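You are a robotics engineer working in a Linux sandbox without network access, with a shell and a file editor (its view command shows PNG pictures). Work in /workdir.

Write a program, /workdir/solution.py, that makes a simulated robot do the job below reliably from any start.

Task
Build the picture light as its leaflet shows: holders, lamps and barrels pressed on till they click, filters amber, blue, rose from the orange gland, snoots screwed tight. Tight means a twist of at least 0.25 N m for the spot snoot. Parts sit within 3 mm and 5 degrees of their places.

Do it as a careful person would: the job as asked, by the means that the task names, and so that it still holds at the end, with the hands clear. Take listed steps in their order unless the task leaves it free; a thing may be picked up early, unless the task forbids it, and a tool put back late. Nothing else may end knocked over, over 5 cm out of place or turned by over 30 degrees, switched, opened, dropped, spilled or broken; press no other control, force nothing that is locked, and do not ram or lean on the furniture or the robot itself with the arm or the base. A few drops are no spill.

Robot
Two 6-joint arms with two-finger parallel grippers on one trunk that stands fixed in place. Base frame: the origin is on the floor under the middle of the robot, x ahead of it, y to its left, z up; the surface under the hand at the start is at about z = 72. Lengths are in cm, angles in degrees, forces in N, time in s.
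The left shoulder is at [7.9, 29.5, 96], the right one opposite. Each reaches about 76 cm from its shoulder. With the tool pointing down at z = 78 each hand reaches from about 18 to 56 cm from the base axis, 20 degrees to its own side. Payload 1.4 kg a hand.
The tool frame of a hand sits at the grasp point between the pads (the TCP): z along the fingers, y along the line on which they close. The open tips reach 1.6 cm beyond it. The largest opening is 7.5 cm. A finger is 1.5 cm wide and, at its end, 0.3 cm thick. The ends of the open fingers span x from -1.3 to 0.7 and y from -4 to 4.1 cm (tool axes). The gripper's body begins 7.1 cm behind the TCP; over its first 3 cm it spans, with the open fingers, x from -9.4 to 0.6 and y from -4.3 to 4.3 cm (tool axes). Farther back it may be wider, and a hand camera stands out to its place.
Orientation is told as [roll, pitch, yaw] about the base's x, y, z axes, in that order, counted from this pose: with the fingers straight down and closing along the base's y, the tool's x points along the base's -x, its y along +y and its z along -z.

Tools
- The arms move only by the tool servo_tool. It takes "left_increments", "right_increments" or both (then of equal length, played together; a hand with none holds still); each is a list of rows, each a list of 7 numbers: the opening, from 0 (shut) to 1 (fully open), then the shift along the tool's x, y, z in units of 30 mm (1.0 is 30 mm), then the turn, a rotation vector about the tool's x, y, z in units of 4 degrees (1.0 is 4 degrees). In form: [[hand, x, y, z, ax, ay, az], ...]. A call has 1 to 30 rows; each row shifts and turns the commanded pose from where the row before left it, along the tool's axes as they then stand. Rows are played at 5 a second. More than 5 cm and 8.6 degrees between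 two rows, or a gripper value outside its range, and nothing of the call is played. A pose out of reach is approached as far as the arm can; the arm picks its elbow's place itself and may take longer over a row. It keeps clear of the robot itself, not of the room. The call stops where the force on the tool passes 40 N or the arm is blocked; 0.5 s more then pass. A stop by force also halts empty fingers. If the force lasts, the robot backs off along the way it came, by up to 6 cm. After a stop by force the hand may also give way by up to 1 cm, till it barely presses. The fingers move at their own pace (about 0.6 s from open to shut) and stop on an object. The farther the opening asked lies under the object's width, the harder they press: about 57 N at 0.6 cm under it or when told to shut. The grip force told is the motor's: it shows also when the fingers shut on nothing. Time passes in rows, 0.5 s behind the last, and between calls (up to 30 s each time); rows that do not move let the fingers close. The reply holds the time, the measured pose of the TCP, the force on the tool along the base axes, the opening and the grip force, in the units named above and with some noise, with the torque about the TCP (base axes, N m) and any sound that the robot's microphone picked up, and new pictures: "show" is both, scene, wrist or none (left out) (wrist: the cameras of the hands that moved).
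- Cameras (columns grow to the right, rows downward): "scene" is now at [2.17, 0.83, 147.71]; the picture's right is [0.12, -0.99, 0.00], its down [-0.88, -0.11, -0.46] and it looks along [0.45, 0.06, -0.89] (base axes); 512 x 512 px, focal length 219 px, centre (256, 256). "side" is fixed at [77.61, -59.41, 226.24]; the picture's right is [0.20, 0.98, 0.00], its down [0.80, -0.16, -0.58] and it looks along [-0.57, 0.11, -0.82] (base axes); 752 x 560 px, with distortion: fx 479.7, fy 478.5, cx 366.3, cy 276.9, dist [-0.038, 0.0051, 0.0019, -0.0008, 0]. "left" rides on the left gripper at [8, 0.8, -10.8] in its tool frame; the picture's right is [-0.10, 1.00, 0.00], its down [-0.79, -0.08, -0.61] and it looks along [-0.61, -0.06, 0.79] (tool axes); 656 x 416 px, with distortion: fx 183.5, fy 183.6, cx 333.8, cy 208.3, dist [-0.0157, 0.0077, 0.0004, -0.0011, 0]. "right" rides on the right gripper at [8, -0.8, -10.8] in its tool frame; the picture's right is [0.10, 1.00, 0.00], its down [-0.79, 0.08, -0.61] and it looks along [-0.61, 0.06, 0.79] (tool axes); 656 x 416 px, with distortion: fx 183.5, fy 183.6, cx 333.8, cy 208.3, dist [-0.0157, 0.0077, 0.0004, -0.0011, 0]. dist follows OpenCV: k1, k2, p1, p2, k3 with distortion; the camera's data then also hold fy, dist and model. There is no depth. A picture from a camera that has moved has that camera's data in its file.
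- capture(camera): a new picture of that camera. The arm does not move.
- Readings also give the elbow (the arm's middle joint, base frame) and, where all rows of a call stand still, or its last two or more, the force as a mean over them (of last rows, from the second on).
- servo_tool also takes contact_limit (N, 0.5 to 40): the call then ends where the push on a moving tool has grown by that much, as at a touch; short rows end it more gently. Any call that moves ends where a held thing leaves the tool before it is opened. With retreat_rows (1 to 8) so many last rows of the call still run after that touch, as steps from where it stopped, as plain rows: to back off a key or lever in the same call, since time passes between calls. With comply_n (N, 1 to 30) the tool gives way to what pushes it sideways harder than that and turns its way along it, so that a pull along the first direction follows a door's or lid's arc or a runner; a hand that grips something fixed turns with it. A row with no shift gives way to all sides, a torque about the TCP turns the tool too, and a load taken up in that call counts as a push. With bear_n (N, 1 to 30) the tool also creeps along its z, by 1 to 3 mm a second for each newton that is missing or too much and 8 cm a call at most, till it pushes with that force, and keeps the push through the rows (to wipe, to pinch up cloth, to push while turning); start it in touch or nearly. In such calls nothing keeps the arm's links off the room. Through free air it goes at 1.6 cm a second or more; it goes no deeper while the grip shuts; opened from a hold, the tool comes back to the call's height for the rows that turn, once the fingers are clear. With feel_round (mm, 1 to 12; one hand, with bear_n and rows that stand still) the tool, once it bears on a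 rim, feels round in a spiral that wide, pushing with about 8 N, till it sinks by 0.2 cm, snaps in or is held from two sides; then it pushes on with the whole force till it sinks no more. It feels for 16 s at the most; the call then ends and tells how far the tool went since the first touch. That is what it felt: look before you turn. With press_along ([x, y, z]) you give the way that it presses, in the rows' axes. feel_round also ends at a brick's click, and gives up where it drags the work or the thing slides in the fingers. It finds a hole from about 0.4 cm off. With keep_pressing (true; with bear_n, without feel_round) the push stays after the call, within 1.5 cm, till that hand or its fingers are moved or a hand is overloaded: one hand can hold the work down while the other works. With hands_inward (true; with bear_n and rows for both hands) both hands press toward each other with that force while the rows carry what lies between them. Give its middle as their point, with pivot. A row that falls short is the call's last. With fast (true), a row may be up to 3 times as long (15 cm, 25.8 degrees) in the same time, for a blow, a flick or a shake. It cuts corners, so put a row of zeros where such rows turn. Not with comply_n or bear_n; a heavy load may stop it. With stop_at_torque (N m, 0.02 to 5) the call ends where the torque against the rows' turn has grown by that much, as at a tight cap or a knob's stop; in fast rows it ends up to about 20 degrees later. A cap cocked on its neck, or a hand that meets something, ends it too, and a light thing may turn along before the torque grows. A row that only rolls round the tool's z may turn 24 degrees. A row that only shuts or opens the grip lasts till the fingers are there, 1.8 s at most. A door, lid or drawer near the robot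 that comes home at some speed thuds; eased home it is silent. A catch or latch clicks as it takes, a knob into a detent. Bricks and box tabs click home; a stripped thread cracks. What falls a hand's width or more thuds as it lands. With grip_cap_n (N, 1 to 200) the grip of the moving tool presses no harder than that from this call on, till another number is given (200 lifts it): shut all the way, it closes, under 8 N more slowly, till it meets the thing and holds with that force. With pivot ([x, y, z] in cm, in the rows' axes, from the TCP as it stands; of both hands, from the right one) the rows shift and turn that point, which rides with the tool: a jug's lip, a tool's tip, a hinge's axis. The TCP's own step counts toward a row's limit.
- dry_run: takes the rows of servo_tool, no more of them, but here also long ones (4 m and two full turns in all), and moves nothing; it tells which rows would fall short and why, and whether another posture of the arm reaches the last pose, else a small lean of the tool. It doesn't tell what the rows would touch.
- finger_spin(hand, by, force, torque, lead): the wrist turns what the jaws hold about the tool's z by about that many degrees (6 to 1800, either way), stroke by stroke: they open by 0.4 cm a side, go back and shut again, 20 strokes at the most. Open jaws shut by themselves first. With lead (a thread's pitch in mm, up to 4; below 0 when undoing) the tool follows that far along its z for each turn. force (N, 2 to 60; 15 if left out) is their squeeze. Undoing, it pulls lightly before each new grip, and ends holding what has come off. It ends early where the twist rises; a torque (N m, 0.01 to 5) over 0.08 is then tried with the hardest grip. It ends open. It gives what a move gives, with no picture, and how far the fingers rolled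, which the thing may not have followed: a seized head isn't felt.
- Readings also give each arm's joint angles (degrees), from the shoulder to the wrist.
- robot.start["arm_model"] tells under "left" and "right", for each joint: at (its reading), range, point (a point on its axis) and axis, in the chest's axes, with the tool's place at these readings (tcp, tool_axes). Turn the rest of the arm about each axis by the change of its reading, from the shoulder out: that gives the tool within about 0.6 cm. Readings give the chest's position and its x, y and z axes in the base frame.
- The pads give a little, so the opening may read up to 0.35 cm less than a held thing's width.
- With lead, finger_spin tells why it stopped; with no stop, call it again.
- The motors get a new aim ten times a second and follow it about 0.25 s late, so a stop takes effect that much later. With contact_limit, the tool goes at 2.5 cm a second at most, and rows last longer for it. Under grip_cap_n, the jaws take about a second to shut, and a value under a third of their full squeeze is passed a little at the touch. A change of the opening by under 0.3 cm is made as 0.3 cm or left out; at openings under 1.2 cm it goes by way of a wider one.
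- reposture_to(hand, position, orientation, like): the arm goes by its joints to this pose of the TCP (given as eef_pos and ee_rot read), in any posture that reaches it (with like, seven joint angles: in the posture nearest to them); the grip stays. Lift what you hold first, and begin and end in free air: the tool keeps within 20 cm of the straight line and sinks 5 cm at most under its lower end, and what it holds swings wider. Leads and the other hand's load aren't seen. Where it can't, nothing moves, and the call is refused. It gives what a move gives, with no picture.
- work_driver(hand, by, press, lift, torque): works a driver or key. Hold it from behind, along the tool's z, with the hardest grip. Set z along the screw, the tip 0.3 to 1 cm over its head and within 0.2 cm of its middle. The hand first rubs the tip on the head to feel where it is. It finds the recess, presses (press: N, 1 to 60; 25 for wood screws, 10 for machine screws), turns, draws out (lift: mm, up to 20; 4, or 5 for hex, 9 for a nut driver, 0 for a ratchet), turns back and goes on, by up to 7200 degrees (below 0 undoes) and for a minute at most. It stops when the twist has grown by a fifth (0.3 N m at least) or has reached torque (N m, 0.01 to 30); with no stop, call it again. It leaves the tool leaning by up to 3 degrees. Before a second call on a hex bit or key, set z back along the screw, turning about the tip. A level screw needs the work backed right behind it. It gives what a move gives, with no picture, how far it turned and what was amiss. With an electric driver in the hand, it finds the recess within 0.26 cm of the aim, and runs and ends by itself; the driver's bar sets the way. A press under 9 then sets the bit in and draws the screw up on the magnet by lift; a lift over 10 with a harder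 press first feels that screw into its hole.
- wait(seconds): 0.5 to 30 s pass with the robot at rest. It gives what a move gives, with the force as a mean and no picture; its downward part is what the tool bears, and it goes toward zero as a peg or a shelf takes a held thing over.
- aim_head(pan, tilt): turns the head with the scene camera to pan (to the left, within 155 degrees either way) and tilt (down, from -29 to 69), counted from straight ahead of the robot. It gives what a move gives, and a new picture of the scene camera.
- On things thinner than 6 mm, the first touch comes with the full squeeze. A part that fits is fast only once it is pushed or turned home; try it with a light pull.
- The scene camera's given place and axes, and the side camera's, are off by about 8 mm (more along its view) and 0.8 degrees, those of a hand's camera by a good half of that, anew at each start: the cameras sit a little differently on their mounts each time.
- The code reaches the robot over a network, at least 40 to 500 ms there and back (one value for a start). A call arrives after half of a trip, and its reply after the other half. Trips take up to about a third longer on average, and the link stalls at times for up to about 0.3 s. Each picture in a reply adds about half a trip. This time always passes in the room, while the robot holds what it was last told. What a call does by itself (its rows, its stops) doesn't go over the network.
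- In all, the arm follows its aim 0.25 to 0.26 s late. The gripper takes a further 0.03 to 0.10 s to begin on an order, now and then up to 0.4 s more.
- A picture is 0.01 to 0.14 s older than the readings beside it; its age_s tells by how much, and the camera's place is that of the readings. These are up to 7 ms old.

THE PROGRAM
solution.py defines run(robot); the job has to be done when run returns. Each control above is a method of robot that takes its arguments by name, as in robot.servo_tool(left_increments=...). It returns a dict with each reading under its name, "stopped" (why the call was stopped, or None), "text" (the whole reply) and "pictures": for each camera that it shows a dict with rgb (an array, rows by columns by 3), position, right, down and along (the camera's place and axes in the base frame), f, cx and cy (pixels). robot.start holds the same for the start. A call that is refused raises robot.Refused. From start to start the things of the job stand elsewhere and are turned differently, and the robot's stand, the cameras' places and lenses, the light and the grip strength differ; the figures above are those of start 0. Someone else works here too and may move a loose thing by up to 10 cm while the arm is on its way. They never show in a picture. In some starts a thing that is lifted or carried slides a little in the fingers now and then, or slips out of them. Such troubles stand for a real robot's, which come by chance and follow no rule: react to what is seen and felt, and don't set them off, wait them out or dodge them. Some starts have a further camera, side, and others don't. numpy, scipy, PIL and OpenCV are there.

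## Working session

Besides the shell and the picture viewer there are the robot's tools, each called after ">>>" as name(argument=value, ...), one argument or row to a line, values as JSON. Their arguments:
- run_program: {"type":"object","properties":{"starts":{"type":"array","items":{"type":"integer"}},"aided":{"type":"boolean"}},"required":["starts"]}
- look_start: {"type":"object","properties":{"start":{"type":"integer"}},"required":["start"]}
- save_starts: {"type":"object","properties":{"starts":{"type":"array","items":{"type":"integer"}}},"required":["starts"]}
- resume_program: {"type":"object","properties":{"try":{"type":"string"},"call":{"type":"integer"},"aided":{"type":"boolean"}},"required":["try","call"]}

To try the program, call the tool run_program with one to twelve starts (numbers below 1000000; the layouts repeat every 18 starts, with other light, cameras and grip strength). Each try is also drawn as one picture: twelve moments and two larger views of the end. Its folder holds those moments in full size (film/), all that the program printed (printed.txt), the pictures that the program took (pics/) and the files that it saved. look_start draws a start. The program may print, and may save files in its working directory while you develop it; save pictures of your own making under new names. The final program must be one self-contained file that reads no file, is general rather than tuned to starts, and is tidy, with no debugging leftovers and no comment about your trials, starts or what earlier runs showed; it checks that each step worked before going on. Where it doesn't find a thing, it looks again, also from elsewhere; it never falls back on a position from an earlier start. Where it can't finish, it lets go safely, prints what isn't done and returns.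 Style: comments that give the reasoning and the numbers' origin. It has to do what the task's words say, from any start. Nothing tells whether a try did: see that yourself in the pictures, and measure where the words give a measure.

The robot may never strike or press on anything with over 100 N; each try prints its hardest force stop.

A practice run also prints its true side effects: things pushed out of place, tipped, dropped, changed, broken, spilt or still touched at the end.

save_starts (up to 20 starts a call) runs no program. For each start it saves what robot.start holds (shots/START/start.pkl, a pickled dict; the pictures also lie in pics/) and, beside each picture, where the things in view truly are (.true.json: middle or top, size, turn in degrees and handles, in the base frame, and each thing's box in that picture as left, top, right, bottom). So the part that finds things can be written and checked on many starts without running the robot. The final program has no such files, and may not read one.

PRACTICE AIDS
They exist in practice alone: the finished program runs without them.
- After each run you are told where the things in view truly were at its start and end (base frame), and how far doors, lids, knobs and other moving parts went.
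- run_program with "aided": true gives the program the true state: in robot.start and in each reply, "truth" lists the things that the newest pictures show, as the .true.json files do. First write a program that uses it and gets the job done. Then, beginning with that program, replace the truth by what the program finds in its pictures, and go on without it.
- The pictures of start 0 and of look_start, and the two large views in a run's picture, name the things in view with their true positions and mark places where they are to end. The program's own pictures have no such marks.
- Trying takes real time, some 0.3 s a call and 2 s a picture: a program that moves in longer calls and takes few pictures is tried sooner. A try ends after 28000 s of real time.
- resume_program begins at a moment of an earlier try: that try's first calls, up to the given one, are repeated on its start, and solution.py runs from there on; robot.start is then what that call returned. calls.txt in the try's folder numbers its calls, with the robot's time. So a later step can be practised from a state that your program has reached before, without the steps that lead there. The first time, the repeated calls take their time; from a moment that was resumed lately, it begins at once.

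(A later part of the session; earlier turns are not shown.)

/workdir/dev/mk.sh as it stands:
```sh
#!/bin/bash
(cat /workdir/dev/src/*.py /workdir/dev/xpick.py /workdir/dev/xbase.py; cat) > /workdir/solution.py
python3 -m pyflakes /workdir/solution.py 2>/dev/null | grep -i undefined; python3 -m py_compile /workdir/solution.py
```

```bash
cd /workdir/dev; wc -l src/*; cat go.sh; cat sum.sh; ls /workdir; cat xdo.py
```

```text
    13 src/00_head.py
   148 src/10_kin.py
   137 src/20_solids.py
    40 src/25_shapes.py
    40 src/27_hand.py
   158 src/30_view.py
    59 src/32_fit.py
    62 src/40_arm.py
   157 src/45_motion.py
    88 src/48_travel.py
   134 src/50_calib.py
    75 src/55_bench.py
   231 src/60_plan.py
   202 src/70_handling.py
   230 src/75_mount.py
   108 src/77_screw.py
    53 src/80_survey.py
   237 src/82_find.py
   212 src/90_main.py
  2384 total
#!/bin/bash
# go.sh [upto] [resume]
(cat /workdir/dev/xdo.py; echo "RESUME=${2:-None}"; echo "def main(robot,B,S): job(robot,B,S,${1:-7})") | /workdir/dev/mk.sh
#!/bin/bash
# sum.sh RUN : one line per start
for d in /workdir/runs/$1_start*; do n=${d##*start}; echo "== $n L$((n%18)) $(grep -o 'CHECKPOINT n[0-9]*' $d/out.txt | tail -1) pecks $(grep -c '] peck' $d/out.txt) fetch $(grep -c FETCH $d/out.txt) $(tail -1 $d/out.txt)"; grep -h "RESULT\|TROUBLE\|GAVE\|ALL DONE\|Error\|Refused\|File \|heard: [^s]" $d/out.txt | cut -c1-${2:-150} | head -${3:-14}; done
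__pycache__
dev
pics
runs
shots
solution.py
start0
def fetch1(B,kind,slot):
    G=holds(kind);best=[]
    for p in B.loose:
        if p.kind==kind and p.frame[2,2]>.99:
            pl=Plan(B,p,slot,G);c=pl.picks();best.append((c.min(),len(best),pl,*np.unravel_index(c.argmin(),c.shape)))
    c,_,pl,k,g=min(best);arm=B.arms[k];p=pl.part;note('FETCH',kind,arm.side,p.frame[:3,3],'cost',round(c,1),'lean',lean_of(G[g]))
    arm.opening=pick_opening(kind);B.travel(arm,backward(arm.base,shifted(p.frame@inverse(G[g]),APPROACH*Z)))
    v=look_round(B,arm);f=p.frame.copy();q=fit_things([v],[p],B.scene(),LYING[:5]+(LYING[5] if kind in KEYED else .01,),(8,6,4,3,2,1.5));note('seen',round(q,2),p.frame[:3,3]-f[:3,3],to_vector(p.frame[:3,:3]@f[:3,:3].T))
    take(B,arm,p,G[g])
    if kind=='lamp': see_plug(B,arm)
    c,t=seat_costs(B,arm,kind,slot,p.grip[None]);note('seat cost',c,t)
    return Mounting(B,arm,slot,t[0])
def done(B,M):
    p=M.arm.held;p.frame=M.seat;B.stations[M.slot][p.kind]=p;let_go(M.arm);r=M.arm.robot.capture(camera=M.arm.side);note('TRUTH',truth_near(r,p.frame[:3,3]))
def tr(arm,c):
    r=arm.reply;o=''
    for t in r.get('truth',[]):
        if t['name']=='ceiling bar' or (NAMES.get(t['name']) in('snoot','barrel','holder') and np.hypot(*(np.array(t['centre'][:2])-c[:2]))<2): o+=' %s%.1f y%.0f'%(t['name'][-3:],t['centre'][2],t['yaw'])
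    return o
def about(c,deg,tool): return pose(c)@pose(rotation=turn(2,deg))@pose(-c)@tool
def twist(arm,c):
    s=arm.state;return s.torque[2]+np.cross(arm.tool[:3,3]-c,s.force)[2]/100
def truth_all(B):
    T={}
    for e in LOG:
        for t in e['rep'].get('truth',[]): T[(t['name'],tuple(np.round(np.array(t['centre'])/1.5)))]=t
    T=list(T.values());b=[t for t in T if t['name']=='ceiling bar'][-1]
    M=B.bar.frame@pose(rotation=turn(2,180*(b['yaw']>0)))@inverse(pose([*b['centre'][:2],BOARD_TOP],turn(2,b['yaw']))@pose([.9,0,0]))
    return [(NAMES[t['name']],apply(M,np.array([t['centre']]))[0],t.get('tilt') or 0,t['yaw']) for t in T if t['name'] in NAMES]
def compare(B):
    T=truth_all(B);o=[]
    for p in B.loose:
        k,c,t,y=min(T,key=lambda t:np.linalg.norm(t[1]-p.middle));e=np.linalg.norm(c-p.middle);dt=angle_between(p.frame[:3,2],Z)-t
        if k!=p.kind or e>.4 or abs(dt)>2 or t>5: o.append('%s%s t%d e%.1f dt%.0f'%('' if k==p.kind else 'WRONG ',p.kind,t,e,dt))
    note('RESULT',' | '.join(o),'MISSING',B.missing)
LIMIT=2400
def after_step(stage):
    if NOW[0]>LIMIT: raise RuntimeError('dev time limit')
    B=stage.bench;n=sum(p.fast for p in B.built)
    if not any(a.held for a in B.arms) and n!=getattr(B,'nck',0):
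        B.nck=n;checkpoint('n%d'%n,B.order)
def job(robot,B,order,upto=7):
    if order is None: order=prepare(B)
    B.order=order
    if RESUME:
        for a in B.arms: a.forget_aim()
    if not B.built: clear_behind(B)
    for st in stages_for(B,order)[:upto]:
        if not st.carry_out(): note('GAVE UP',st.kind);empty_hands(st);return
    for a in B.arms: B.clear_away(a)
    note('ALL DONE')
Bench.last_place=None;Arm.clicks=0
Arm.task=None;Arm.failed=[]
Bench.bar_lost=False
def _ga(s,n):
    if n=='friction': s.friction=FRICTION.copy();return s.friction
    raise AttributeError(n)
Arm.__getattr__=_ga
```

```bash
cd /workdir/dev/src; cat 00_head.py 10_kin.py 20_solids.py 25_shapes.py 27_hand.py
```

```text
"""Build the three-spot picture light with two soft arms and their hand cameras."""
from collections import namedtuple
from contextlib import suppress
from functools import cached_property
from itertools import islice, permutations

import cv2
import numpy as np
from scipy.optimize import linprog
from scipy.signal import fftconvolve
from scipy.spatial import ConvexHull
from scipy.spatial.transform import Rotation


# ---------------------------------------------------------------------------
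# Poses and arm kinematics (cm and degrees; a pose is a 4 x 4 matrix)
# ---------------------------------------------------------------------------

X, Y, Z = np.eye(3)
FINGERS_DOWN = np.diag([-1.0, 1.0, -1.0])


def turn(axis, degrees):
    """Rotation matrix (or a stack of them) about the axis numbered 0, 1 or 2."""
    angle = np.radians(degrees)
    i, j = (axis + 1) % 3, (axis + 2) % 3
    matrix = np.zeros(np.shape(angle) + (3, 3))
    matrix[..., axis, axis] = 1
    matrix[..., i, i] = matrix[..., j, j] = np.cos(angle)
    matrix[..., j, i] = np.sin(angle)
    matrix[..., i, j] = -np.sin(angle)
    return matrix


def from_vector(degrees):
    return Rotation.from_rotvec(np.radians(degrees)).as_matrix()


def to_vector(matrix):
    return np.degrees(Rotation.from_matrix(matrix).as_rotvec())


def pose(place=(0, 0, 0), rotation=np.eye(3)):
    place, rotation = np.asarray(place, float), np.asarray(rotation, float)
    result = np.zeros(np.broadcast_shapes(place.shape[:-1], rotation.shape[:-2]) + (4, 4))
    result[..., :3, :3], result[..., :3, 3], result[..., 3, 3] = rotation, place, 1
    return result


def inverse(frame):
    back = np.swapaxes(frame[..., :3, :3], -1, -2)
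    return pose(-(back @ frame[..., :3, 3:])[..., 0], back)


def apply(frame, points):
    return points @ np.swapaxes(frame[..., :3, :3], -1, -2) + frame[..., None, :3, 3]


def shifted(frame, shift):
    return pose(shift) @ frame


def nudged(frame, step):
    """The frame moved by step[:3] and turned about its own origin by step[3:]."""
    return pose(frame[:3, 3] + step[:3], from_vector(step[3:]) @ frame[:3, :3])


def between(first, last, share):
    rotation = from_vector(share * to_vector(last[:3, :3] @ first[:3, :3].T))
    return pose(first[:3, 3] + share * (last[:3, 3] - first[:3, 3]), rotation @ first[:3, :3])


def unit(vectors):
    return vectors / np.maximum(np.linalg.norm(vectors, axis=-1, keepdims=True), 1e-9)


def lattice(reach, step):
    """Level points round the origin, on a square grid."""
    steps = np.arange(-round(reach / step), round(reach / step) + 1) * step
    return np.stack(np.meshgrid(steps, steps, [0], indexing="ij"), -1).reshape(-1, 3)


def wrapped(angle, period=360.0):
    return (angle + period / 2) % period - period / 2


def heading(vector):
    return np.degrees(np.arctan2(vector[..., 1], vector[..., 0]))


def angle_between(first, second):
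    return np.degrees(np.arccos(np.clip(np.sum(unit(first) * unit(second), -1), -1, 1)))


# The links, read from robot.start["arm_model"] with the upper arm upright and the
# fingers down. Joints are counted alike on both arms: swing, shoulder, elbow, wrist
# pitch, wrist tilt, roll; the three pitch joints as the robot reads them.
LINKS = np.array([[0, 0, 0], [2, 0, 0], [0, 0, 26.4], [24.5, 0, 6], [0, 0, -7.4], [0, 0, 0]])
JOINT_AXES = (2, 1, 1, 1, 0, 2)
JOINT_ZERO = np.array([0, 0, 90, 90, 0, 0])
TOOL_IN_WRIST = np.array([-4.4, 0, -16.63])
# The joints' ranges less 5 degrees for the errors of the readings. The elbow stays 22
# degrees short of straight, where the robot's own solver begins to cut poses short.
JOINT_LOW = np.array([-100, -30, 36, -83, -70, -112])
JOINT_HIGH = np.array([100, 110, 168, 83, 70, 112])


def joint_frames(base, joints):
    """The frames of the six joints and of the tool; joints may be a stack."""
    frame, frames = base, []
    for k, (link, axis) in enumerate(zip(LINKS, JOINT_AXES)):
        frame = frame @ pose(link, turn(axis, joints[..., k] - JOINT_ZERO[k]))
        frames.append(frame)
    return frames + [frame @ pose(TOOL_IN_WRIST, FINGERS_DOWN)]


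def forward(base, joints):
    return joint_frames(base, np.asarray(joints, float))[-1]


def backward(base, tool):
    """Closed-form inverse kinematics, elbow up; out of reach, the elbow comes out straight."""
    tool = inverse(base) @ tool
    wrist_axes = tool[..., :3, :3] @ FINGERS_DOWN
    wrist = tool[..., :3, 3] - wrist_axes @ TOOL_IN_WRIST
    swing = heading(wrist)
    local = turn(2, -swing) @ wrist_axes
    pitch = np.arctan2(local[..., 0, 2], local[..., 2, 2])
    tilt = -np.arcsin(np.clip(local[..., 1, 2], -1, 1))
    roll = np.arctan2(local[..., 1, 0], local[..., 1, 1])
    out = np.hypot(wrist[..., 0], wrist[..., 1]) - LINKS[1, 0] - LINKS[4, 2] * np.sin(pitch)
    up = wrist[..., 2] - LINKS[4, 2] * np.cos(pitch)
    upper, fore = LINKS[2, 2], np.linalg.norm(LINKS[3])
    bend = np.arccos(np.clip((out**2 + up**2 - upper**2 - fore**2) / (2 * upper * fore), -1, 1))
    shoulder = np.arctan2(out, up) - np.arctan2(fore * np.sin(bend), upper + fore * np.cos(bend))
    elbow = bend + np.arctan2(LINKS[3, 2], LINKS[3, 0])
    rest = np.degrees([shoulder, elbow, np.pi + pitch - shoulder - elbow, tilt, roll])
    return np.stack([swing, *rest], -1)


def joint_room(joints):
    """Degrees left to the nearest end of a joint's range (negative: out of reach)."""
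    return np.minimum(joints - JOINT_LOW, JOINT_HIGH - joints).min(-1)


def jacobian(base, joints, point):
    """Shift of a point on the hand (cm) and turn of the hand (degrees) per joint degree."""
    frames = joint_frames(base, joints)
    axes = np.stack([frame[..., :3, axis] for frame, axis in zip(frames, JOINT_AXES)], -1)
    levers = np.stack([point - frame[..., :3, 3] for frame in frames[:6]], -1)
    return np.concatenate([np.radians(np.cross(axes, levers, axis=-2)), axes], -2)


def with_elbow(base, joints, elbow):
    """Joints that keep the TCP's place with this elbow angle: the hand's lean makes up for it."""
    place, joints = forward(base, joints)[:3, 3], np.r_[joints[:2], elbow, joints[3:]]
    for _ in range(3):
        reached = forward(base, joints)[:3, 3]
        joints[[1, 3]] += np.linalg.lstsq(jacobian(base, joints, reached)[:3, [1, 3]], place - reached, rcond=None)[0]
    return joints


# ---------------------------------------------------------------------------
# Solid models: they say what a camera should see and what a hand would hit
# ---------------------------------------------------------------------------

(UNKNOWN, HAND, WOOD, RACK, TABLE, BLACK, WHITE, GREY, METAL, HOLE, LED, GLAND,
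 AMBER, BLUE, ROSE, DULL, MAT) = range(17)


class Solid:
    """A convex solid round the given corners, less any convex holes."""

    def __init__(self, corners, side, top=None, holes=()):
        self.corners, self.holes = np.asarray(corners, float), list(holes)
        hull = ConvexHull(self.corners)
        _, first, face = np.unique(hull.equations.round(5) + 0.0, axis=0,
                                   return_index=True, return_inverse=True)
        self.normals, self.offsets = hull.equations[first, :3], hull.equations[first, 3]
        self.paints = np.where(self.normals[:, 2] > 0.999, side if top is None else top, side)
        self.side = side
        ends, faces = [], []
        for i, neighbours in enumerate(hull.neighbors):
            for j in neighbours[(neighbours > i) & (face[neighbours] != face[i])]:
                ends.append(np.intersect1d(hull.simplices[i], hull.simplices[j]))
                faces.append((face[i], face[j]))
        self.edge_ends, self.edge_faces = self.corners[np.array(ends)], np.array(faces)
        low, high = self.corners.min(0), self.corners.max(0)
        self.rims = [np.clip(hole.edge_ends[np.all(beyond, 1)], low, high) for hole in self.holes
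                     for beyond in (hole.edge_ends[:, :, 2] > high[2], hole.edge_ends[:, :, 2] < low[2])]
        self.middle = (low + high) / 2
        self.radius = np.linalg.norm(self.corners - self.middle, axis=1).max()

    def crossing(self, eye, rays):
        """Where rays from the eye enter and leave the solid, and the face they enter by."""
        slope = rays @ self.normals.T
        reach = -(self.normals @ eye + self.offsets) / np.where(np.abs(slope) < 1e-9, 1e-9, slope)
        entering = np.where(slope < -1e-9, reach, -np.inf)
        return entering.max(1), np.where(slope >= -1e-9, reach, np.inf).min(1), entering.argmax(1)

    def hit(self, eye, rays):
        near, far, face = self.crossing(eye, rays)
        paint = self.paints[face]
        for hole in self.holes:
            start, end, _ = hole.crossing(eye, rays)
            inside = (start <= near) & (near < end)
            near, paint = np.where(inside, end, near), np.where(inside, hole.side, paint)
        return np.where((near < far) & (near > 0), near, np.inf), paint

    def distance(self, points):
        """A lower bound of the distance from the solid (negative inside)."""
        return (points @ self.normals.T + self.offsets).max(-1)

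    def edges(self, eye):
        """The ends of the edges that may show from the eye."""
        facing = (self.normals @ eye + self.offsets > 0)[self.edge_faces]
        paints = self.paints[self.edge_faces]
        shown = (facing[:, 0] != facing[:, 1]) | (facing[:, 0] & (paints[:, 0] != paints[:, 1]))
        flat = np.abs(self.edge_ends[:, 0, 2] - self.edge_ends[:, 1, 2]) < 1e-6
        return np.concatenate([self.edge_ends[shown | (facing.any(1) & flat)], *self.rims])


def block(length, width, low, high, side, top=None, holes=(), at=(0, 0)):
    corners = [(at[0] + x * length / 2, at[1] + y * width / 2, z)
               for x in (-1, 1) for y in (-1, 1) for z in (low, high)]
    return Solid(corners, side, top, holes)


def drum(rings, side, top=None, holes=(), sides=24):
    """A solid of revolution through rings of (diameter, height)."""
    angles = np.arange(sides) * 2 * np.pi / sides
    # The polygon's sides and corners lie equally far inside and outside the circle.
    scale = 1 / (1 + np.cos(np.pi / sides))
    corners = [(diameter * scale * np.cos(a), diameter * scale * np.sin(a), z)
               for diameter, z in rings for a in angles]
    return Solid(corners, side, top, holes)


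def cylinder(diameter, low, high, side, top=None, holes=()):
    return drum([(diameter, low), (diameter, high)], side, top, holes)


class Thing:
    """A kind of thing at a pose; a part's origin is the middle of its underside."""

    def __init__(self, kind, frame, solids=None):
        self.kind, self.frame = kind, frame
        self.solids = SHAPES[kind] if solids is None else solids
        self.corners = np.concatenate([solid.corners for solid in self.solids])

    def at(self, frame):
        return Thing(self.kind, frame, self.solids)

    @property
    def middle(self):
        return (self.frame @ np.r_[(self.corners.min(0) + self.corners.max(0)) / 2, 1])[:3]

    def distance(self, points):
        local = (points - self.frame[:3, 3]) @ self.frame[:3, :3]
        return np.min([solid.distance(local) for solid in self.solids], 0)


def clearance(points, things, radii=0.0, enough=3.0):
    """The room that each set of points (or balls) has from the things, up to `enough`."""
    flat, radii = points.reshape(-1, 3), np.broadcast_to(radii, points.shape[:-1]).ravel()
    room = np.full(len(flat), float(enough))
    span = enough + radii.max(initial=0)
    low, high = flat.min(0, initial=np.inf) - span, flat.max(0, initial=-np.inf) + span
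    for thing in things:
        corners = apply(thing.frame, thing.corners)
        if np.any(corners.min(0) > high) or np.any(corners.max(0) < low):
            continue
        outside = np.maximum(corners.min(0) - flat, flat - corners.max(0)).max(1)
        near = np.flatnonzero(outside - radii < room)
        if len(near):
            distance = np.maximum(thing.distance(flat[near]), outside[near])
            room[near] = np.minimum(room[near], distance - radii[near])
    return room.reshape(points.shape[:-1]).min(-1)


def cast(eye, rays, things):
    """Distance, paint and number of the thing that each unit ray meets first."""
    depth = np.full(len(rays), np.inf)
    paint, owner = np.full(len(rays), UNKNOWN), np.full(len(rays), -1)
    for number, thing in enumerate(things):
        axes = thing.frame[:3, :3]
        own_eye, own_rays = (eye - thing.frame[:3, 3]) @ axes, rays @ axes
        for solid in thing.solids:
            towards = solid.middle - own_eye
            aimed = np.flatnonzero(towards @ towards - np.maximum(own_rays @ towards, 0)**2
                                   < solid.radius**2)
            if len(aimed):
                near, colour = solid.hit(own_eye, own_rays[aimed])
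                closer = near < depth[aimed]
                chosen = aimed[closer]
                depth[chosen], paint[chosen], owner[chosen] = near[closer], colour[closer], number
    return depth, paint, owner



# All sizes were measured by fitting these models to close pictures of the parts.
TABLE_TOP, BOARD_TOP, BAR_HEIGHT, PITCH = 72.0, 73.2, 2.6, 11.0


def rack(x, width, slot_length, slot_width):
    slots = [block(slot_length, slot_width, 0.05, 2, HOLE, at=(x, y - 0.38)) for y in (-9.42, 0, 9.42)]
    return block(width, 25.8, 0, 1.12, RACK, holes=slots, at=(x, -0.38))


def filter_shape(colour):
    return [cylinder(4.0, 0, 0.6, colour), cylinder(4.7, 0.6, 1.4, colour)]


SHAPES = {
    "board": [block(79.7, 31.75, -1.2, 0, WOOD), rack(34.5, 6.0, 4.15, 1.78), rack(-25.97, 3.92, 1.76, 1.13)],
    "desk": [block(91, 39.5, -2, -1.19, TABLE, at=(1, -1.75)), block(14, 48, -2, -1.2, MAT, at=(50.5, 2.5))],
    "feeder": [block(12, 11.8, -1.2, 6.2, MAT), block(6, 9, 6.2, 6.3, WHITE, at=(0, -3.85))],
    "stamp": [block(4.4, 5.6, -1.2, 1.2, WOOD)], "pastels": [block(4.8, 8.5, -1.2, 1, MAT, WHITE)],
    "gland": [block(1.6, 1.3, 0.65, 1.95, GLAND, at=(-17.3, 0))],
    "bar": [block(33, 6.8, 0, BAR_HEIGHT, GREY, WHITE,
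                  [block(4.08, 1.69, 1.4, 3, HOLE, at=(x, 0)) for x in (-PITCH, 0, PITCH)])],
    "holder": [block(4.0, 1.5, 0, 1.2, BLACK), block(5.2, 2.5, 1.2, 2.5, BLACK), cylinder(1.4, 2.5, 4, METAL),
               cylinder(5, 4, 5, BLACK), cylinder(4.05, 5, 5.95, WHITE, holes=[block(1.72, 1.0, 5, 7, HOLE)])],
    "lamp": [block(1.58, 1.0, 0.4, 1.0, WHITE), cylinder(2.2, 0.99, 1, DULL),
             drum([(2.2, 1), (3.15, 2.2), (3.45, 3.2), (3.45, 3.49)], METAL),
             cylinder(3.05, 3.2, 3.5, WHITE), cylinder(0.85, 3.2, 3.51, LED),
             *(block(0.12, 0.12, 0, 0.4, METAL, at=(x, 0)) for x in (-0.265, 0.265))],
    "barrel": [cylinder(5, 0, 4.95, WHITE, holes=[cylinder(4.25, -1, 6, HOLE)])],
    "amber": filter_shape(AMBER), "blue": filter_shape(BLUE), "rose": filter_shape(ROSE),
    "snoot": [drum([(5.73, 0), (5.73, 2), (4.7, 2.4)], BLACK,
                   holes=[cylinder(4.1, -1, 5, BLACK), cylinder(5.2, -1, 1.8, BLACK)]),
              cylinder(4.7, 2.4, 3.6, BLACK, holes=[cylinder(4.1, -1, 5, BLACK)])]}
# From afar the lamp's bright rim is too thin to tell from its face, and inside the tubes it is too dark to see the floor.
FAR_SHAPES = {
    **SHAPES,
    "lamp": [SHAPES["lamp"][0], SHAPES["lamp"][4], drum([(2.2, 1), (3.15, 2.2), (3.45, 3.2), (3.45, 3.5)], METAL, WHITE)],
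    "barrel": [cylinder(5, 0, 4.95, WHITE, holes=[cylinder(4.25, -1, 2.4, HOLE), cylinder(4.25, 2.5, 6, HOLE)])],
    "snoot": [drum([(5.73, 0), (5.73, 2), (4.7, 2.4)], BLACK), cylinder(4.7, 2.4, 3.6, BLACK)]}

FULL_OPENING = 7.5
FINGER = np.array([(0.7, 0, 1.6), (-0.9, 0, 1.6), (0.7, 0.35, 1.6), (-0.9, 0.35, 1.6),
                   (0.7, 0, -7), (0.7, 2.4, -6), (-8, 0, -7), (-8, 2.4, -7)])
HAND_BODY = [block(10, 9.6, -10.1, -7.1, HAND, at=(-4.4, 0)), block(6.4, 6.4, -20, -10, HAND, at=(-4.4, 0)),
             block(3, 3.6, -13.4, -9.8, HAND, at=(8.6, 0)), block(9, 2, -13.6, -11.6, HAND, at=(3, 0))]


def hand_solids(width):
    return [Solid((FINGER + [0, width / 2, 0]) * [1, side, 1], HAND) for side in (-1, 1)] + HAND_BODY


def outline(solids, spacing):
    """Points along the edges of the solids."""
    points = [np.linspace(first, last, int(np.linalg.norm(last - first) / spacing) + 2)
              for solid in solids for first, last in solid.edge_ends]
    points = np.concatenate(points)
    return points[np.sort(np.unique(np.round(points / (0.25 * spacing)), axis=0, return_index=True)[1])]


FINGER_POINTS = outline([Solid(FINGER, HAND)], 1.5)
# Besides the edges, the body's face between the fingers, which a part could poke into.
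BODY_POINTS = np.concatenate([outline(HAND_BODY, 3.0), [(x, y, -7.1) for x in (-6, -3) for y in (-1.6, 1.6)]])


def finger_points(width):
    finger = FINGER_POINTS + [0, width / 2, 0]
    return np.concatenate([finger, finger * [1, -1, 1]])


def hand_points(width):
    return np.concatenate([finger_points(width), BODY_POINTS])


# The upper arm, forearm and wrist, each in the frame of the joint that it follows.
LIMBS = {1: [block(8, 9, -4, 30, HAND)],
         2: [block(31, 8, -3, 10, HAND, at=(12.5, 0))],
         3: [block(8, 9, -11, 4, HAND)],
         4: [block(9, 7, -6, 4, HAND)]}
LIMB_BALLS = {2: np.array([[16, 0, 6], [20, 0, 6]]), 3: np.array([[0, 0, 0], [0, 0, -4]]), 4: np.zeros((1, 3))}
```

```bash
cd /workdir/dev/src; cat 30_view.py 32_fit.py 40_arm.py 45_motion.py
```

```text
# ---------------------------------------------------------------------------
# Pictures, and fitting a model's edges to them
# ---------------------------------------------------------------------------

# Usual colours of the paints, as tones. Only the direction of the change from one to another is
# used, so the light does not matter. Paints that mirror or vary are left out.
COLOURS = np.full((17, 3), np.nan)
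for _paint, _colour in {
        HAND: (45, 45, 48), WOOD: (165, 135, 88), RACK: (130, 82, 50), TABLE: (95, 103, 112),
        BLACK: (35, 35, 37), WHITE: (215, 215, 213), GREY: (160, 156, 150), HOLE: (85, 80, 72),
        LED: (200, 180, 80), GLAND: (190, 70, 25), AMBER: (225, 130, 35), BLUE: (40, 100, 190),
        ROSE: (230, 100, 160), DULL: (110, 110, 110), MAT: (45, 70, 105)}.items():
    COLOURS[_paint] = np.log(np.add(_colour, 15))


class View:
    """One picture of a hand camera, with the readings that tell where it was taken."""

    def __init__(self, arm, picture, state):
        self.arm, self.state, self.rgb = arm, state, picture["rgb"]
        self.focal = np.array([picture["f"], picture.get("fy", picture["f"])])
        self.centre = np.array([picture["cx"], picture["cy"]]) - 0.4  # told from the first pixel's corner
        self.lens = np.array(picture.get("dist", np.zeros(5)), float)
        self.size = np.array(self.rgb.shape[1::-1])
        self.place()

    def place(self, camera=None):
        self.camera = self.arm.true_pose(self.state) @ self.arm.mount if camera is None else camera
        self.tool = self.camera @ inverse(self.arm.mount)
        self.hand = Thing("hand", self.tool, hand_solids(self.state.width))

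    @property
    def eye(self):
        return self.camera[:3, 3]

    @property
    def tones(self):
        """The colours' logarithms, in which differences are alike in light and shade."""
        return np.log(cv2.GaussianBlur(self.rgb.astype(np.float32), (0, 0), 1.0) + 15)

    @cached_property
    def slopes(self):
        """How the tones change along the columns and the rows."""
        return np.stack(np.gradient(self.tones, axis=(1, 0)), 2)

    def bent(self, flat):
        k1, k2, p1, p2, k3 = self.lens
        x, y = flat[..., 0], flat[..., 1]
        r2 = np.minimum(x * x + y * y, 6.0)  # the picture's corners are at 4.7
        radial = 1 + r2 * (k1 + r2 * (k2 + r2 * k3))
        return np.stack([x * radial + 2 * p1 * x * y + p2 * (r2 + 2 * x * x),
                         y * radial + p1 * (r2 + 2 * y * y) + 2 * p2 * x * y], -1)

    def pixels(self, points, camera=None):
        camera = self.camera if camera is None else camera
        local = (points - camera[:3, 3]) @ camera[:3, :3]
        return self.bent(local[..., :2] / np.maximum(local[..., 2:], 1e-3)) * self.focal + self.centre

    def rays(self, pixels):
        wanted = (pixels - self.centre) / self.focal
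        flat = wanted.copy()
        for _ in range(5):
            flat += 0.9 * (wanted - self.bent(flat))
        return unit(np.concatenate([flat, np.ones(flat.shape[:-1] + (1,))], -1)) @ self.camera[:3, :3].T

    def inside(self, pixels, border=0):
        return np.all((pixels >= border) & (pixels <= self.size - 1 - border), -1)

    def sample(self, pixels):
        spots = pixels.reshape(len(pixels), -1, 2).astype(np.float32)
        values = cv2.remap(self.rgb.astype(np.float32), spots, None, cv2.INTER_CUBIC,
                           borderMode=cv2.BORDER_REPLICATE)
        return values.reshape(pixels.shape[:-1] + (3,))


class Edges:
    """The model edges of a thing that show in a view, and where the picture has them."""

    def __init__(self, view, thing, others, reach, spacing=3.0):
        self.view = view
        self.points, self.normals, self.change = self.expected(view, thing, others, spacing)
        self.shown = len(self.points)
        self.targets, self.peaks = np.zeros((0, 2)), np.zeros(0)
        if self.shown:
            self.search(view.pixels(apply(thing.frame, self.points)), reach)

    @staticmethod
    def expected(view, thing, others, spacing):
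        own_eye = (view.eye - thing.frame[:3, 3]) @ thing.frame[:3, :3]
        ends = np.concatenate([solid.edges(own_eye) for solid in thing.solids])
        along = ends[:, 1] - ends[:, 0]
        distance = np.linalg.norm(ends.mean(1) - own_eye, axis=1)
        counts = np.linalg.norm(along, axis=1) / distance * view.focal[0] / spacing
        counts = np.clip(np.round(counts), 1, 60).astype(int)
        edge = np.repeat(np.arange(len(ends)), counts)
        share = (np.arange(len(edge)) - np.repeat(np.cumsum(counts) - counts, counts) + 0.5) / counts[edge]
        points = ends[edge, 0] + share[:, None] * along[edge]
        placed = apply(thing.frame, points)
        pixels = view.pixels(placed)
        tangent = view.pixels(apply(thing.frame, points + 0.02 * unit(along[edge]))) - pixels
        keep = view.inside(pixels, 4)
        points, placed, pixels = points[keep], placed[keep], pixels[keep]
        normals = unit(tangent[keep][:, ::-1] * [1, -1])
        # An edge counts if it is the nearest thing on its ray, with one paint on either
        # side of it for some pixels, so that no neighbouring edge draws it aside.
        steps = np.array([-1.8, -0.3, 0.3, 1.8])
        rays = view.rays((pixels + steps[:, None, None] * normals).reshape(-1, 2))
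        things = [thing, view.hand, *(other for other in others if other is not thing)]
        depth, paint, owner = (a.reshape(4, -1) for a in cast(view.eye, rays, things))
        nearest = np.minimum(depth[1], depth[2])
        keep = ((np.abs(nearest - np.linalg.norm(placed - view.eye, axis=1)) < 0.015 * nearest + 0.1)
                & (paint[1] != paint[2]) & (paint[0] == paint[1]) & (paint[2] == paint[3])
                & ~(paint == HAND).any(0) & (owner[1:3] == 0).any(0))
        return points[keep], normals[keep], (COLOURS[paint[2]] - COLOURS[paint[1]])[keep]

    def search(self, pixels, reach):
        steps = np.arange(-reach - 1, reach + 1.1, 0.5)
        across = steps[:, None, None] * self.normals[:, None, None]
        sideways = np.array([-1, 0, 1])[:, None] * (self.normals[:, ::-1] * [1, -1])[:, None, None]
        profile = self.view.sample(pixels[:, None, None] + across + sideways).mean(2)
        slope = profile[:, 2:] - profile[:, :-2]
        known = np.isfinite(self.change[:, :1])
        strength = np.where(known, np.sum(slope * unit(np.nan_to_num(self.change))[:, None], -1),
                            np.linalg.norm(slope, axis=-1))
        left, middle, right = strength[:, :-2], strength[:, 1:-1], strength[:, 2:]
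        peaks = np.where((middle >= left) & (middle > right), middle, 0)
        best = np.argmax(peaks * np.exp(-0.5 * (steps[2:-2] / reach)**2), 1)
        left, middle, right, peak = (a[np.arange(len(best)), best] for a in (left, middle, right, peaks))
        offset = steps[2:-2][best] + 0.25 * (right - left) / np.maximum(2 * middle - left - right, 1e-6)
        found = peak > 9  # grey levels a pixel; the grain stays under this
        self.points, self.normals, self.peaks = self.points[found], self.normals[found], peak[found]
        self.targets = pixels[found] + offset[found, None] * self.normals

    def misses(self, frame, camera=None):
        """How many pixels the edges of the thing at this pose lie off those found."""
        return np.sum((self.view.pixels(apply(frame, self.points), camera) - self.targets) * self.normals, -1)


def robust_step(misses, start, spread, scale, prior=None):
    """Improve the numbers in `start` so that misses(numbers), in pixels, gets small.

    Misses over `scale` count less and less. The numbers are drawn to `prior` (else to
    where they begin) within `spread`.
    """
    numbers = np.array(start, float)
    prior = numbers.copy() if prior is None else prior
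    now = misses(numbers)
    slopes = np.stack([misses(numbers + step) - now for step in 1e-3 * np.eye(len(numbers))], 1) / 1e-3
    step = np.zeros(len(numbers))
    for _ in range(6):
        # An edge point is good to 0.3 px, but neighbours err together: count it as 1 px.
        weights = 1 / (1 + ((now + slopes @ step) / scale)**2)**2
        weights *= min(1.0, 1.0 / scale)**2
        step = -np.linalg.solve((slopes.T * weights) @ slopes + np.diag(1 / spread**2),
                                (slopes.T * weights) @ now + (numbers - prior) / spread**2)
    return numbers + step



def edge_match(views, thing, others, shifts, apart=False):
    """How well the pictures bear out the thing's edges (up to 1), for each of these shifts of it.

    With `apart`, each picture counts at the shift that suits it best.
    """
    total, count = np.zeros(len(shifts)), 20  # a few edges alone prove nothing
    for view in views:
        points, normals, change = Edges.expected(view, thing, others, 4)
        moved = view.pixels(thing.middle + shifts) - view.pixels(thing.middle)
        pixels = np.round(view.pixels(apply(thing.frame, points)) + moved[:, None]).astype(int)
        columns, rows = np.moveaxis(np.clip(pixels, 0, view.size - 1), -1, 0)
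        slope = np.einsum("spdc,pd->spc", view.slopes[rows, columns], normals.astype(np.float32))
        known = np.isfinite(change[:, 0])
        strength = np.where(known, np.einsum("spc,pc->sp", slope, unit(np.nan_to_num(change))),
                            0.7 * np.linalg.norm(slope, axis=-1))
        weights = np.where(known, 1, 0.4)  # a mirror's outline may or may not show
        matches = np.tanh(strength / 0.12) @ weights
        total += matches.max() if apart else matches
        count += weights.sum()
    return total / count


def fit_things(views, things, others, spread, reaches, pivot=None):
    """Move the things together onto their edges in the views. Returns the share of edges that fit.

    They shift and turn within the spread (cm and degrees) along the axes of the pivot, which
    unless it is given lies at the first thing's middle and has the base's axes.
    """
    pivot = pose(things[0].middle) if pivot is None else pivot
    places, step = [inverse(pivot) @ thing.frame for thing in things], np.zeros(6)
    for reach in reaches:
        edges = [(Edges(view, thing, [*things, *others], reach, 2), place)
                 for view in views for thing, place in zip(things, places)]

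        def misses(numbers):
            moved = pivot @ nudged(pose(), numbers)
            return np.concatenate([own.misses(moved @ place) for own, place in edges])

        step = robust_step(misses, step, np.array(spread), max(reach / 2.5, 0.7), np.zeros(6))
        for thing, place in zip(things, places):
            thing.frame = pivot @ nudged(pose(), step) @ place
    return np.sum(np.abs(misses(step)) < 1) / max(sum(own.shown for own, _ in edges), 1)


def fit_camera(view, things, others, reaches=(4, 3, 2, 1.5), spread=(0.2, 0.2, 0.2, 0.25, 0.25, 0.25)):
    """Correct the view's camera by the edges of things that are known. Returns their shares that fit."""
    first, step = view.camera, np.zeros(6)
    for reach in reaches:
        edges = [Edges(view, thing, [*things, *others], reach, 4) for thing in things]

        def by_thing(numbers):
            return [own.misses(thing.frame, nudged(first, numbers)) for own, thing in zip(edges, things)]

        step = robust_step(lambda numbers: np.concatenate(by_thing(numbers)), step, np.array(spread),
                           max(reach / 2.5, 0.7), np.zeros(6))
        view.place(nudged(first, step))
    return np.array([np.sum(np.abs(misses) < 1) / max(own.shown, 1) for misses, own in zip(by_thing(step), edges)])

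# ---------------------------------------------------------------------------
# The arms: what the readings truly mean
# ---------------------------------------------------------------------------

# The true joints differ from the read ones by an offset, found anew at each start, and by
# two small terms that belong to the build (fitted to camera poses): a sag under the weight
# that a joint carries, in degrees per N m, and a share of the joint's lag behind its aim.
SAG = np.array([0, 0.05, -0.08, 0.5, 1.4, 0])
PLAY = np.array([-0.35, -0.08, -0.05, -0.08, -0.15, -0.1])
LINK_WEIGHTS = np.array([14.7, 9.8, 4.4, 3.9, 7.8])  # N


def sag(base, joints):
    frames = joint_frames(base, joints)
    at = [frame[:3, 3] for frame in frames]
    middles = np.array([(at[1] + at[2]) / 2, (at[2] + at[3]) / 2, at[3], at[4], at[5] + 6.5 * frames[6][:3, 2]])
    torques = [np.cross(middles[max(k - 1, 0):] - at[k], -Z).T @ LINK_WEIGHTS[max(k - 1, 0):]
               @ frames[k][:3, axis] / 100 for k, axis in enumerate(JOINT_AXES)]
    return SAG * torques


def read_pose(reply, side):
    rotation = Rotation.from_euler("xyz", reply[side + "_ee_rot"], degrees=True).as_matrix()
    return pose(reply[side + "_eef_pos"], rotation @ FINGERS_DOWN)


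class State:
    """An arm's readings at one moment."""

    def __init__(self, side, base, reply, aim):
        self.read = read_pose(reply, side)
        self.joints = backward(base, self.read)
        self.lag = np.zeros(6) if aim is None else backward(base, aim) - self.joints
        self.bend = sag(base, self.joints) + PLAY * np.clip(self.lag, -1, 1)
        self.width, self.grip = reply[side + "_width"], reply[side + "_grip_force"]
        self.force = np.array(reply.get(side + "_mean force", reply[side + "_contact_force"]))
        self.torque = np.array(reply[side + "_torque"])


class ArmModel:
    """One arm's geometry with its errors: joint offsets, the camera's mounting, the stand."""

    # Usual size and spread of the errors (cm and degrees), fitted to pictures of the bar.
    USUAL = np.array([0] * 12 + [0, 0, -0.5, 0, -0.7, 0])
    SPREAD = np.array([1.5, 0.5, 1, 2, 2, 2.2] + [0.4] * 3 + [0.3] * 3 + [0.2, 0.25, 0.3, 0.25, 0.25, 0.01])

    def __init__(self, side, start):
        self.side = side
        swing_axis, shoulder = start["arm_model"][side]["point"][:2]
        self.given_base = pose(np.round(start["chest position"], 1) + [*swing_axis[:2], shoulder[2]])
        picture = start["pictures"][side]
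        axes = Rotation.from_matrix(np.stack([picture[k] for k in ("right", "down", "along")], 1))
        self.given_mount = inverse(read_pose(start, side)) @ pose(picture["position"], axes.as_matrix())
        self.adopt(self.USUAL)

    def adopt(self, errors):
        self.errors = errors
        self.mount, self.base = nudged(self.given_mount, errors[6:12]), nudged(self.given_base, errors[12:])

    def true_pose(self, state):
        return forward(self.base, state.joints + state.bend + self.errors[:6])

# How far a joint that has slid comes to rest short of its aim (degrees), and the motors'
# springs (N m a degree). Both were measured; the springs by pressing on the board.
FRICTION = np.array([0.33, 1.2, 1.0, 0.65, 0.6, 0.65])
SPRINGS = np.radians([80, 80, 80, 10, 10, 10])


class Trouble(Exception):
    """A step did not go as planned; the caller looks again and plans anew."""


class Arm(ArmModel):
    """An arm that is told true poses: it allows for the readings' errors and for friction."""

    def __init__(self, robot, side):
        super().__init__(side, robot.start)
        self.robot, self.aim, self.opening, self.other, self.held = robot, None, FULL_OPENING, None, None
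        self.outward, self.clicks = 1 if side == "left" else -1, 0
        self.task, self.failed = None, []  # the tool pose that it now works at, and those where work failed
        # Friction varies, so it is learnt in use: for steady sliding, and for the wrist's small steps.
        self.friction, self.lags = FRICTION.copy(), FRICTION.copy()
        self.read(robot.start)

    def read(self, reply):
        self.reply, self.state = reply, State(self.side, self.given_base, reply, self.aim)

    @property
    def joints(self):
        return self.state.joints + self.state.bend + self.errors[:6]

    @property
    def tool(self):
        return forward(self.base, self.joints)

    def call(self, control, **arguments):
        reply = getattr(self.robot, control)(**arguments)
        self.clicks += "snap" in reply["text"]
        self.read(reply)
        self.other.read(reply)
        return reply

    def forget_aim(self):
        """Where the commanded pose is not known, make it the read one."""
        self.aim = self.state.read
        self.call("reposture_to", hand=self.side, position=self.reply[self.side + "_eef_pos"],
                  orientation=self.reply[self.side + "_ee_rot"])

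    def trust(self, view):
        """Shift the model so that it has the hand where this fitted view has it."""
        self.base = view.tool @ inverse(self.true_pose(view.state)) @ self.base

    def lead(self, joints, point, push):
        """How far ahead to aim the joints to push down at a point with this force."""
        slopes = jacobian(self.base, joints, point)
        return -push * np.degrees(slopes[..., 2, :]) / 100 / SPRINGS

    def aims_along(self, path, stride, push=0.0):
        """The angles to command so that the true joints go through the path's corners."""
        corners = [self.joints, *path]
        steps = [corners[0]]
        for first, last in zip(corners, corners[1:]):
            tools = forward(self.base, np.linspace(first, last, 9))
            length = np.linalg.norm(np.diff(tools[:, :3, 3], axis=0), axis=1).max()
            angle = np.linalg.norm(to_vector(tools[1:, :3, :3] @ inverse(tools[:-1])[:, :3, :3]), axis=1).max()
            count = int(np.ceil(8 * max(length / stride, angle / (2 * stride), 1e-3)))
            steps.extend(np.linspace(first, last, count + 1)[1:])
        aims, ahead, resting = [], np.zeros(6), steps[0]
        for step in steps[1:]:
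            # A joint that is to move is aimed ahead by its friction; the others rest.
            moving = np.abs(step - resting) > 0.1
            ahead = np.where(moving, self.friction * np.sign(step - resting), ahead)
            resting = np.where(moving, step, resting)
            lead = ahead + self.lead(step, forward(self.base, step)[:3, 3], push)
            aims.append(step - self.errors[:6] - sag(self.base, step) - PLAY * np.clip(lead, -1, 1) + lead)
        return np.array(aims)

    def row(self, first, last):
        step = inverse(first) @ last
        return np.r_[self.opening / FULL_OPENING, step[:3, 3] / 3, to_vector(step[:3, :3]) / 4].tolist()

    def allows(self, path, push=0.0):
        """Ask the robot whether it would go this way and push at its end, or stop short of its own body."""
        aims = self.aims_along(path, 4.0)
        if push:
            aims = np.r_[aims, aims[-1] + np.outer(np.linspace(0.25, 1, 4), self.lead(path[-1], forward(self.base, path[-1])[:3, 3], push))]
        chosen = np.unique(np.linspace(0, len(aims) - 1, 30).round().astype(int))
        poses = [self.aim, *forward(self.given_base, aims[chosen])]
        rows = [self.row(first, last) for first, last in zip(poses, poses[1:])]
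        return "fall short" not in self.robot.dry_run(**{self.side + "_increments": rows})["text"]

    def send(self, aims, rest, **options):
        """Command these angles one after the other, then rest some rows for the arm to settle."""
        poses = [self.aim]
        for aim in forward(self.given_base, np.reshape(aims, (-1, 6))):
            first, step = poses[-1], inverse(poses[-1]) @ aim
            # A row may be 5 cm and 8.6 degrees long.
            count = int(max(np.linalg.norm(step[:3, 3]) / 4.8, np.linalg.norm(to_vector(step[:3, :3])) / 8.4)) + 1
            poses += [between(first, aim, (k + 1) / count) for k in range(count)]
        poses += poses[-1:] * rest
        for first in range(0, len(poses) - 1, 30):
            batch = poses[first:first + 31]
            self.aim = batch[-1]
            rows = [self.row(before, after) for before, after in zip(batch, batch[1:])]
            reply = self.call("servo_tool", **{self.side + "_increments": rows}, **options)
            if reply["stopped"] or "out of reach" in reply["text"]:
                # Either leaves the commanded poses of both arms elsewhere than they were sent.
                self.forget_aim()
                self.other.forget_aim()
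                raise Trouble(reply["stopped"] or "a pose was out of reach")
        return reply

    def follow(self, path, stride=4.0, rest=3, push=0.0, **options):
        """Go through these true joint angles, `stride` cm a row."""
        return self.send(self.aims_along(path, stride, push), rest, **options)

    def line_to(self, *goals):
        """The joints along straight lines from the tool through the goals."""
        tools = [self.tool]
        for goal in goals:
            first, step = tools[-1], inverse(tools[-1]) @ goal
            count = int(max(np.linalg.norm(step[:3, 3]) / 1.5, np.linalg.norm(to_vector(step[:3, :3])) / 7)) + 1
            tools += [between(first, goal, (k + 1) / count) for k in range(count)]
        path = backward(self.base, np.array(tools[1:]))
        if joint_room(path).min() < -4:
            raise Trouble("a straight way leaves the arm's reach")
        # The wrist works at about the shoulder's height, so going up or down hardly takes the
        # elbow, which then sticks and jumps. It stays at rest, or else it turns early and steadily.
        start, change = self.joints[2], path[-1, 2] - self.joints[2]
        for elbows in (np.full(len(path), start), start + change * np.minimum(np.linspace(0, 1.5, len(path) + 1)[1:], 1)):
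            steady = np.array([with_elbow(self.base, joints, elbow) for joints, elbow in zip(path, elbows)])
            leans = np.abs((steady - path)[:, 1:4].sum(1))
            if leans[-1] < 2.5 and leans.max() < 6 and joint_room(steady).min() > -4:
                return list(steady)
        return list(path)

    def come_down(self, path, **options):
        """Follow a way down and tell how far the TCP ends off it.

        The faster a joint goes, the further it overshoots, so the shoulder always keeps one pace.
        """
        before, goal = forward(self.base, path[-2:])[:, :3, 3]
        stride = 1.45 * np.linalg.norm(goal - before) / max(abs(path[-1][1] - path[-2][1]), 1e-3)
        self.follow(path, np.clip(stride, 0.5, 1.1), **options)
        return self.tool[:3, 3] - goal

    def grip(self, opening, force=200):
        self.opening = min(opening, FULL_OPENING)
        return self.send([], 4, grip_cap_n=force)

    def view(self):
        return View(self, self.robot.capture(camera=self.side)["pictures"][self.side], self.state)


def leaning(arm, place, lean, yaw):
    """The tool at a place, turned by yaw and leaning away from the arm's base."""
    out = turn(2, heading(place - arm.base[:3, 3]))
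    return pose(place, out @ turn(1, -lean) @ out.T @ turn(2, yaw) @ FINGERS_DOWN)
```

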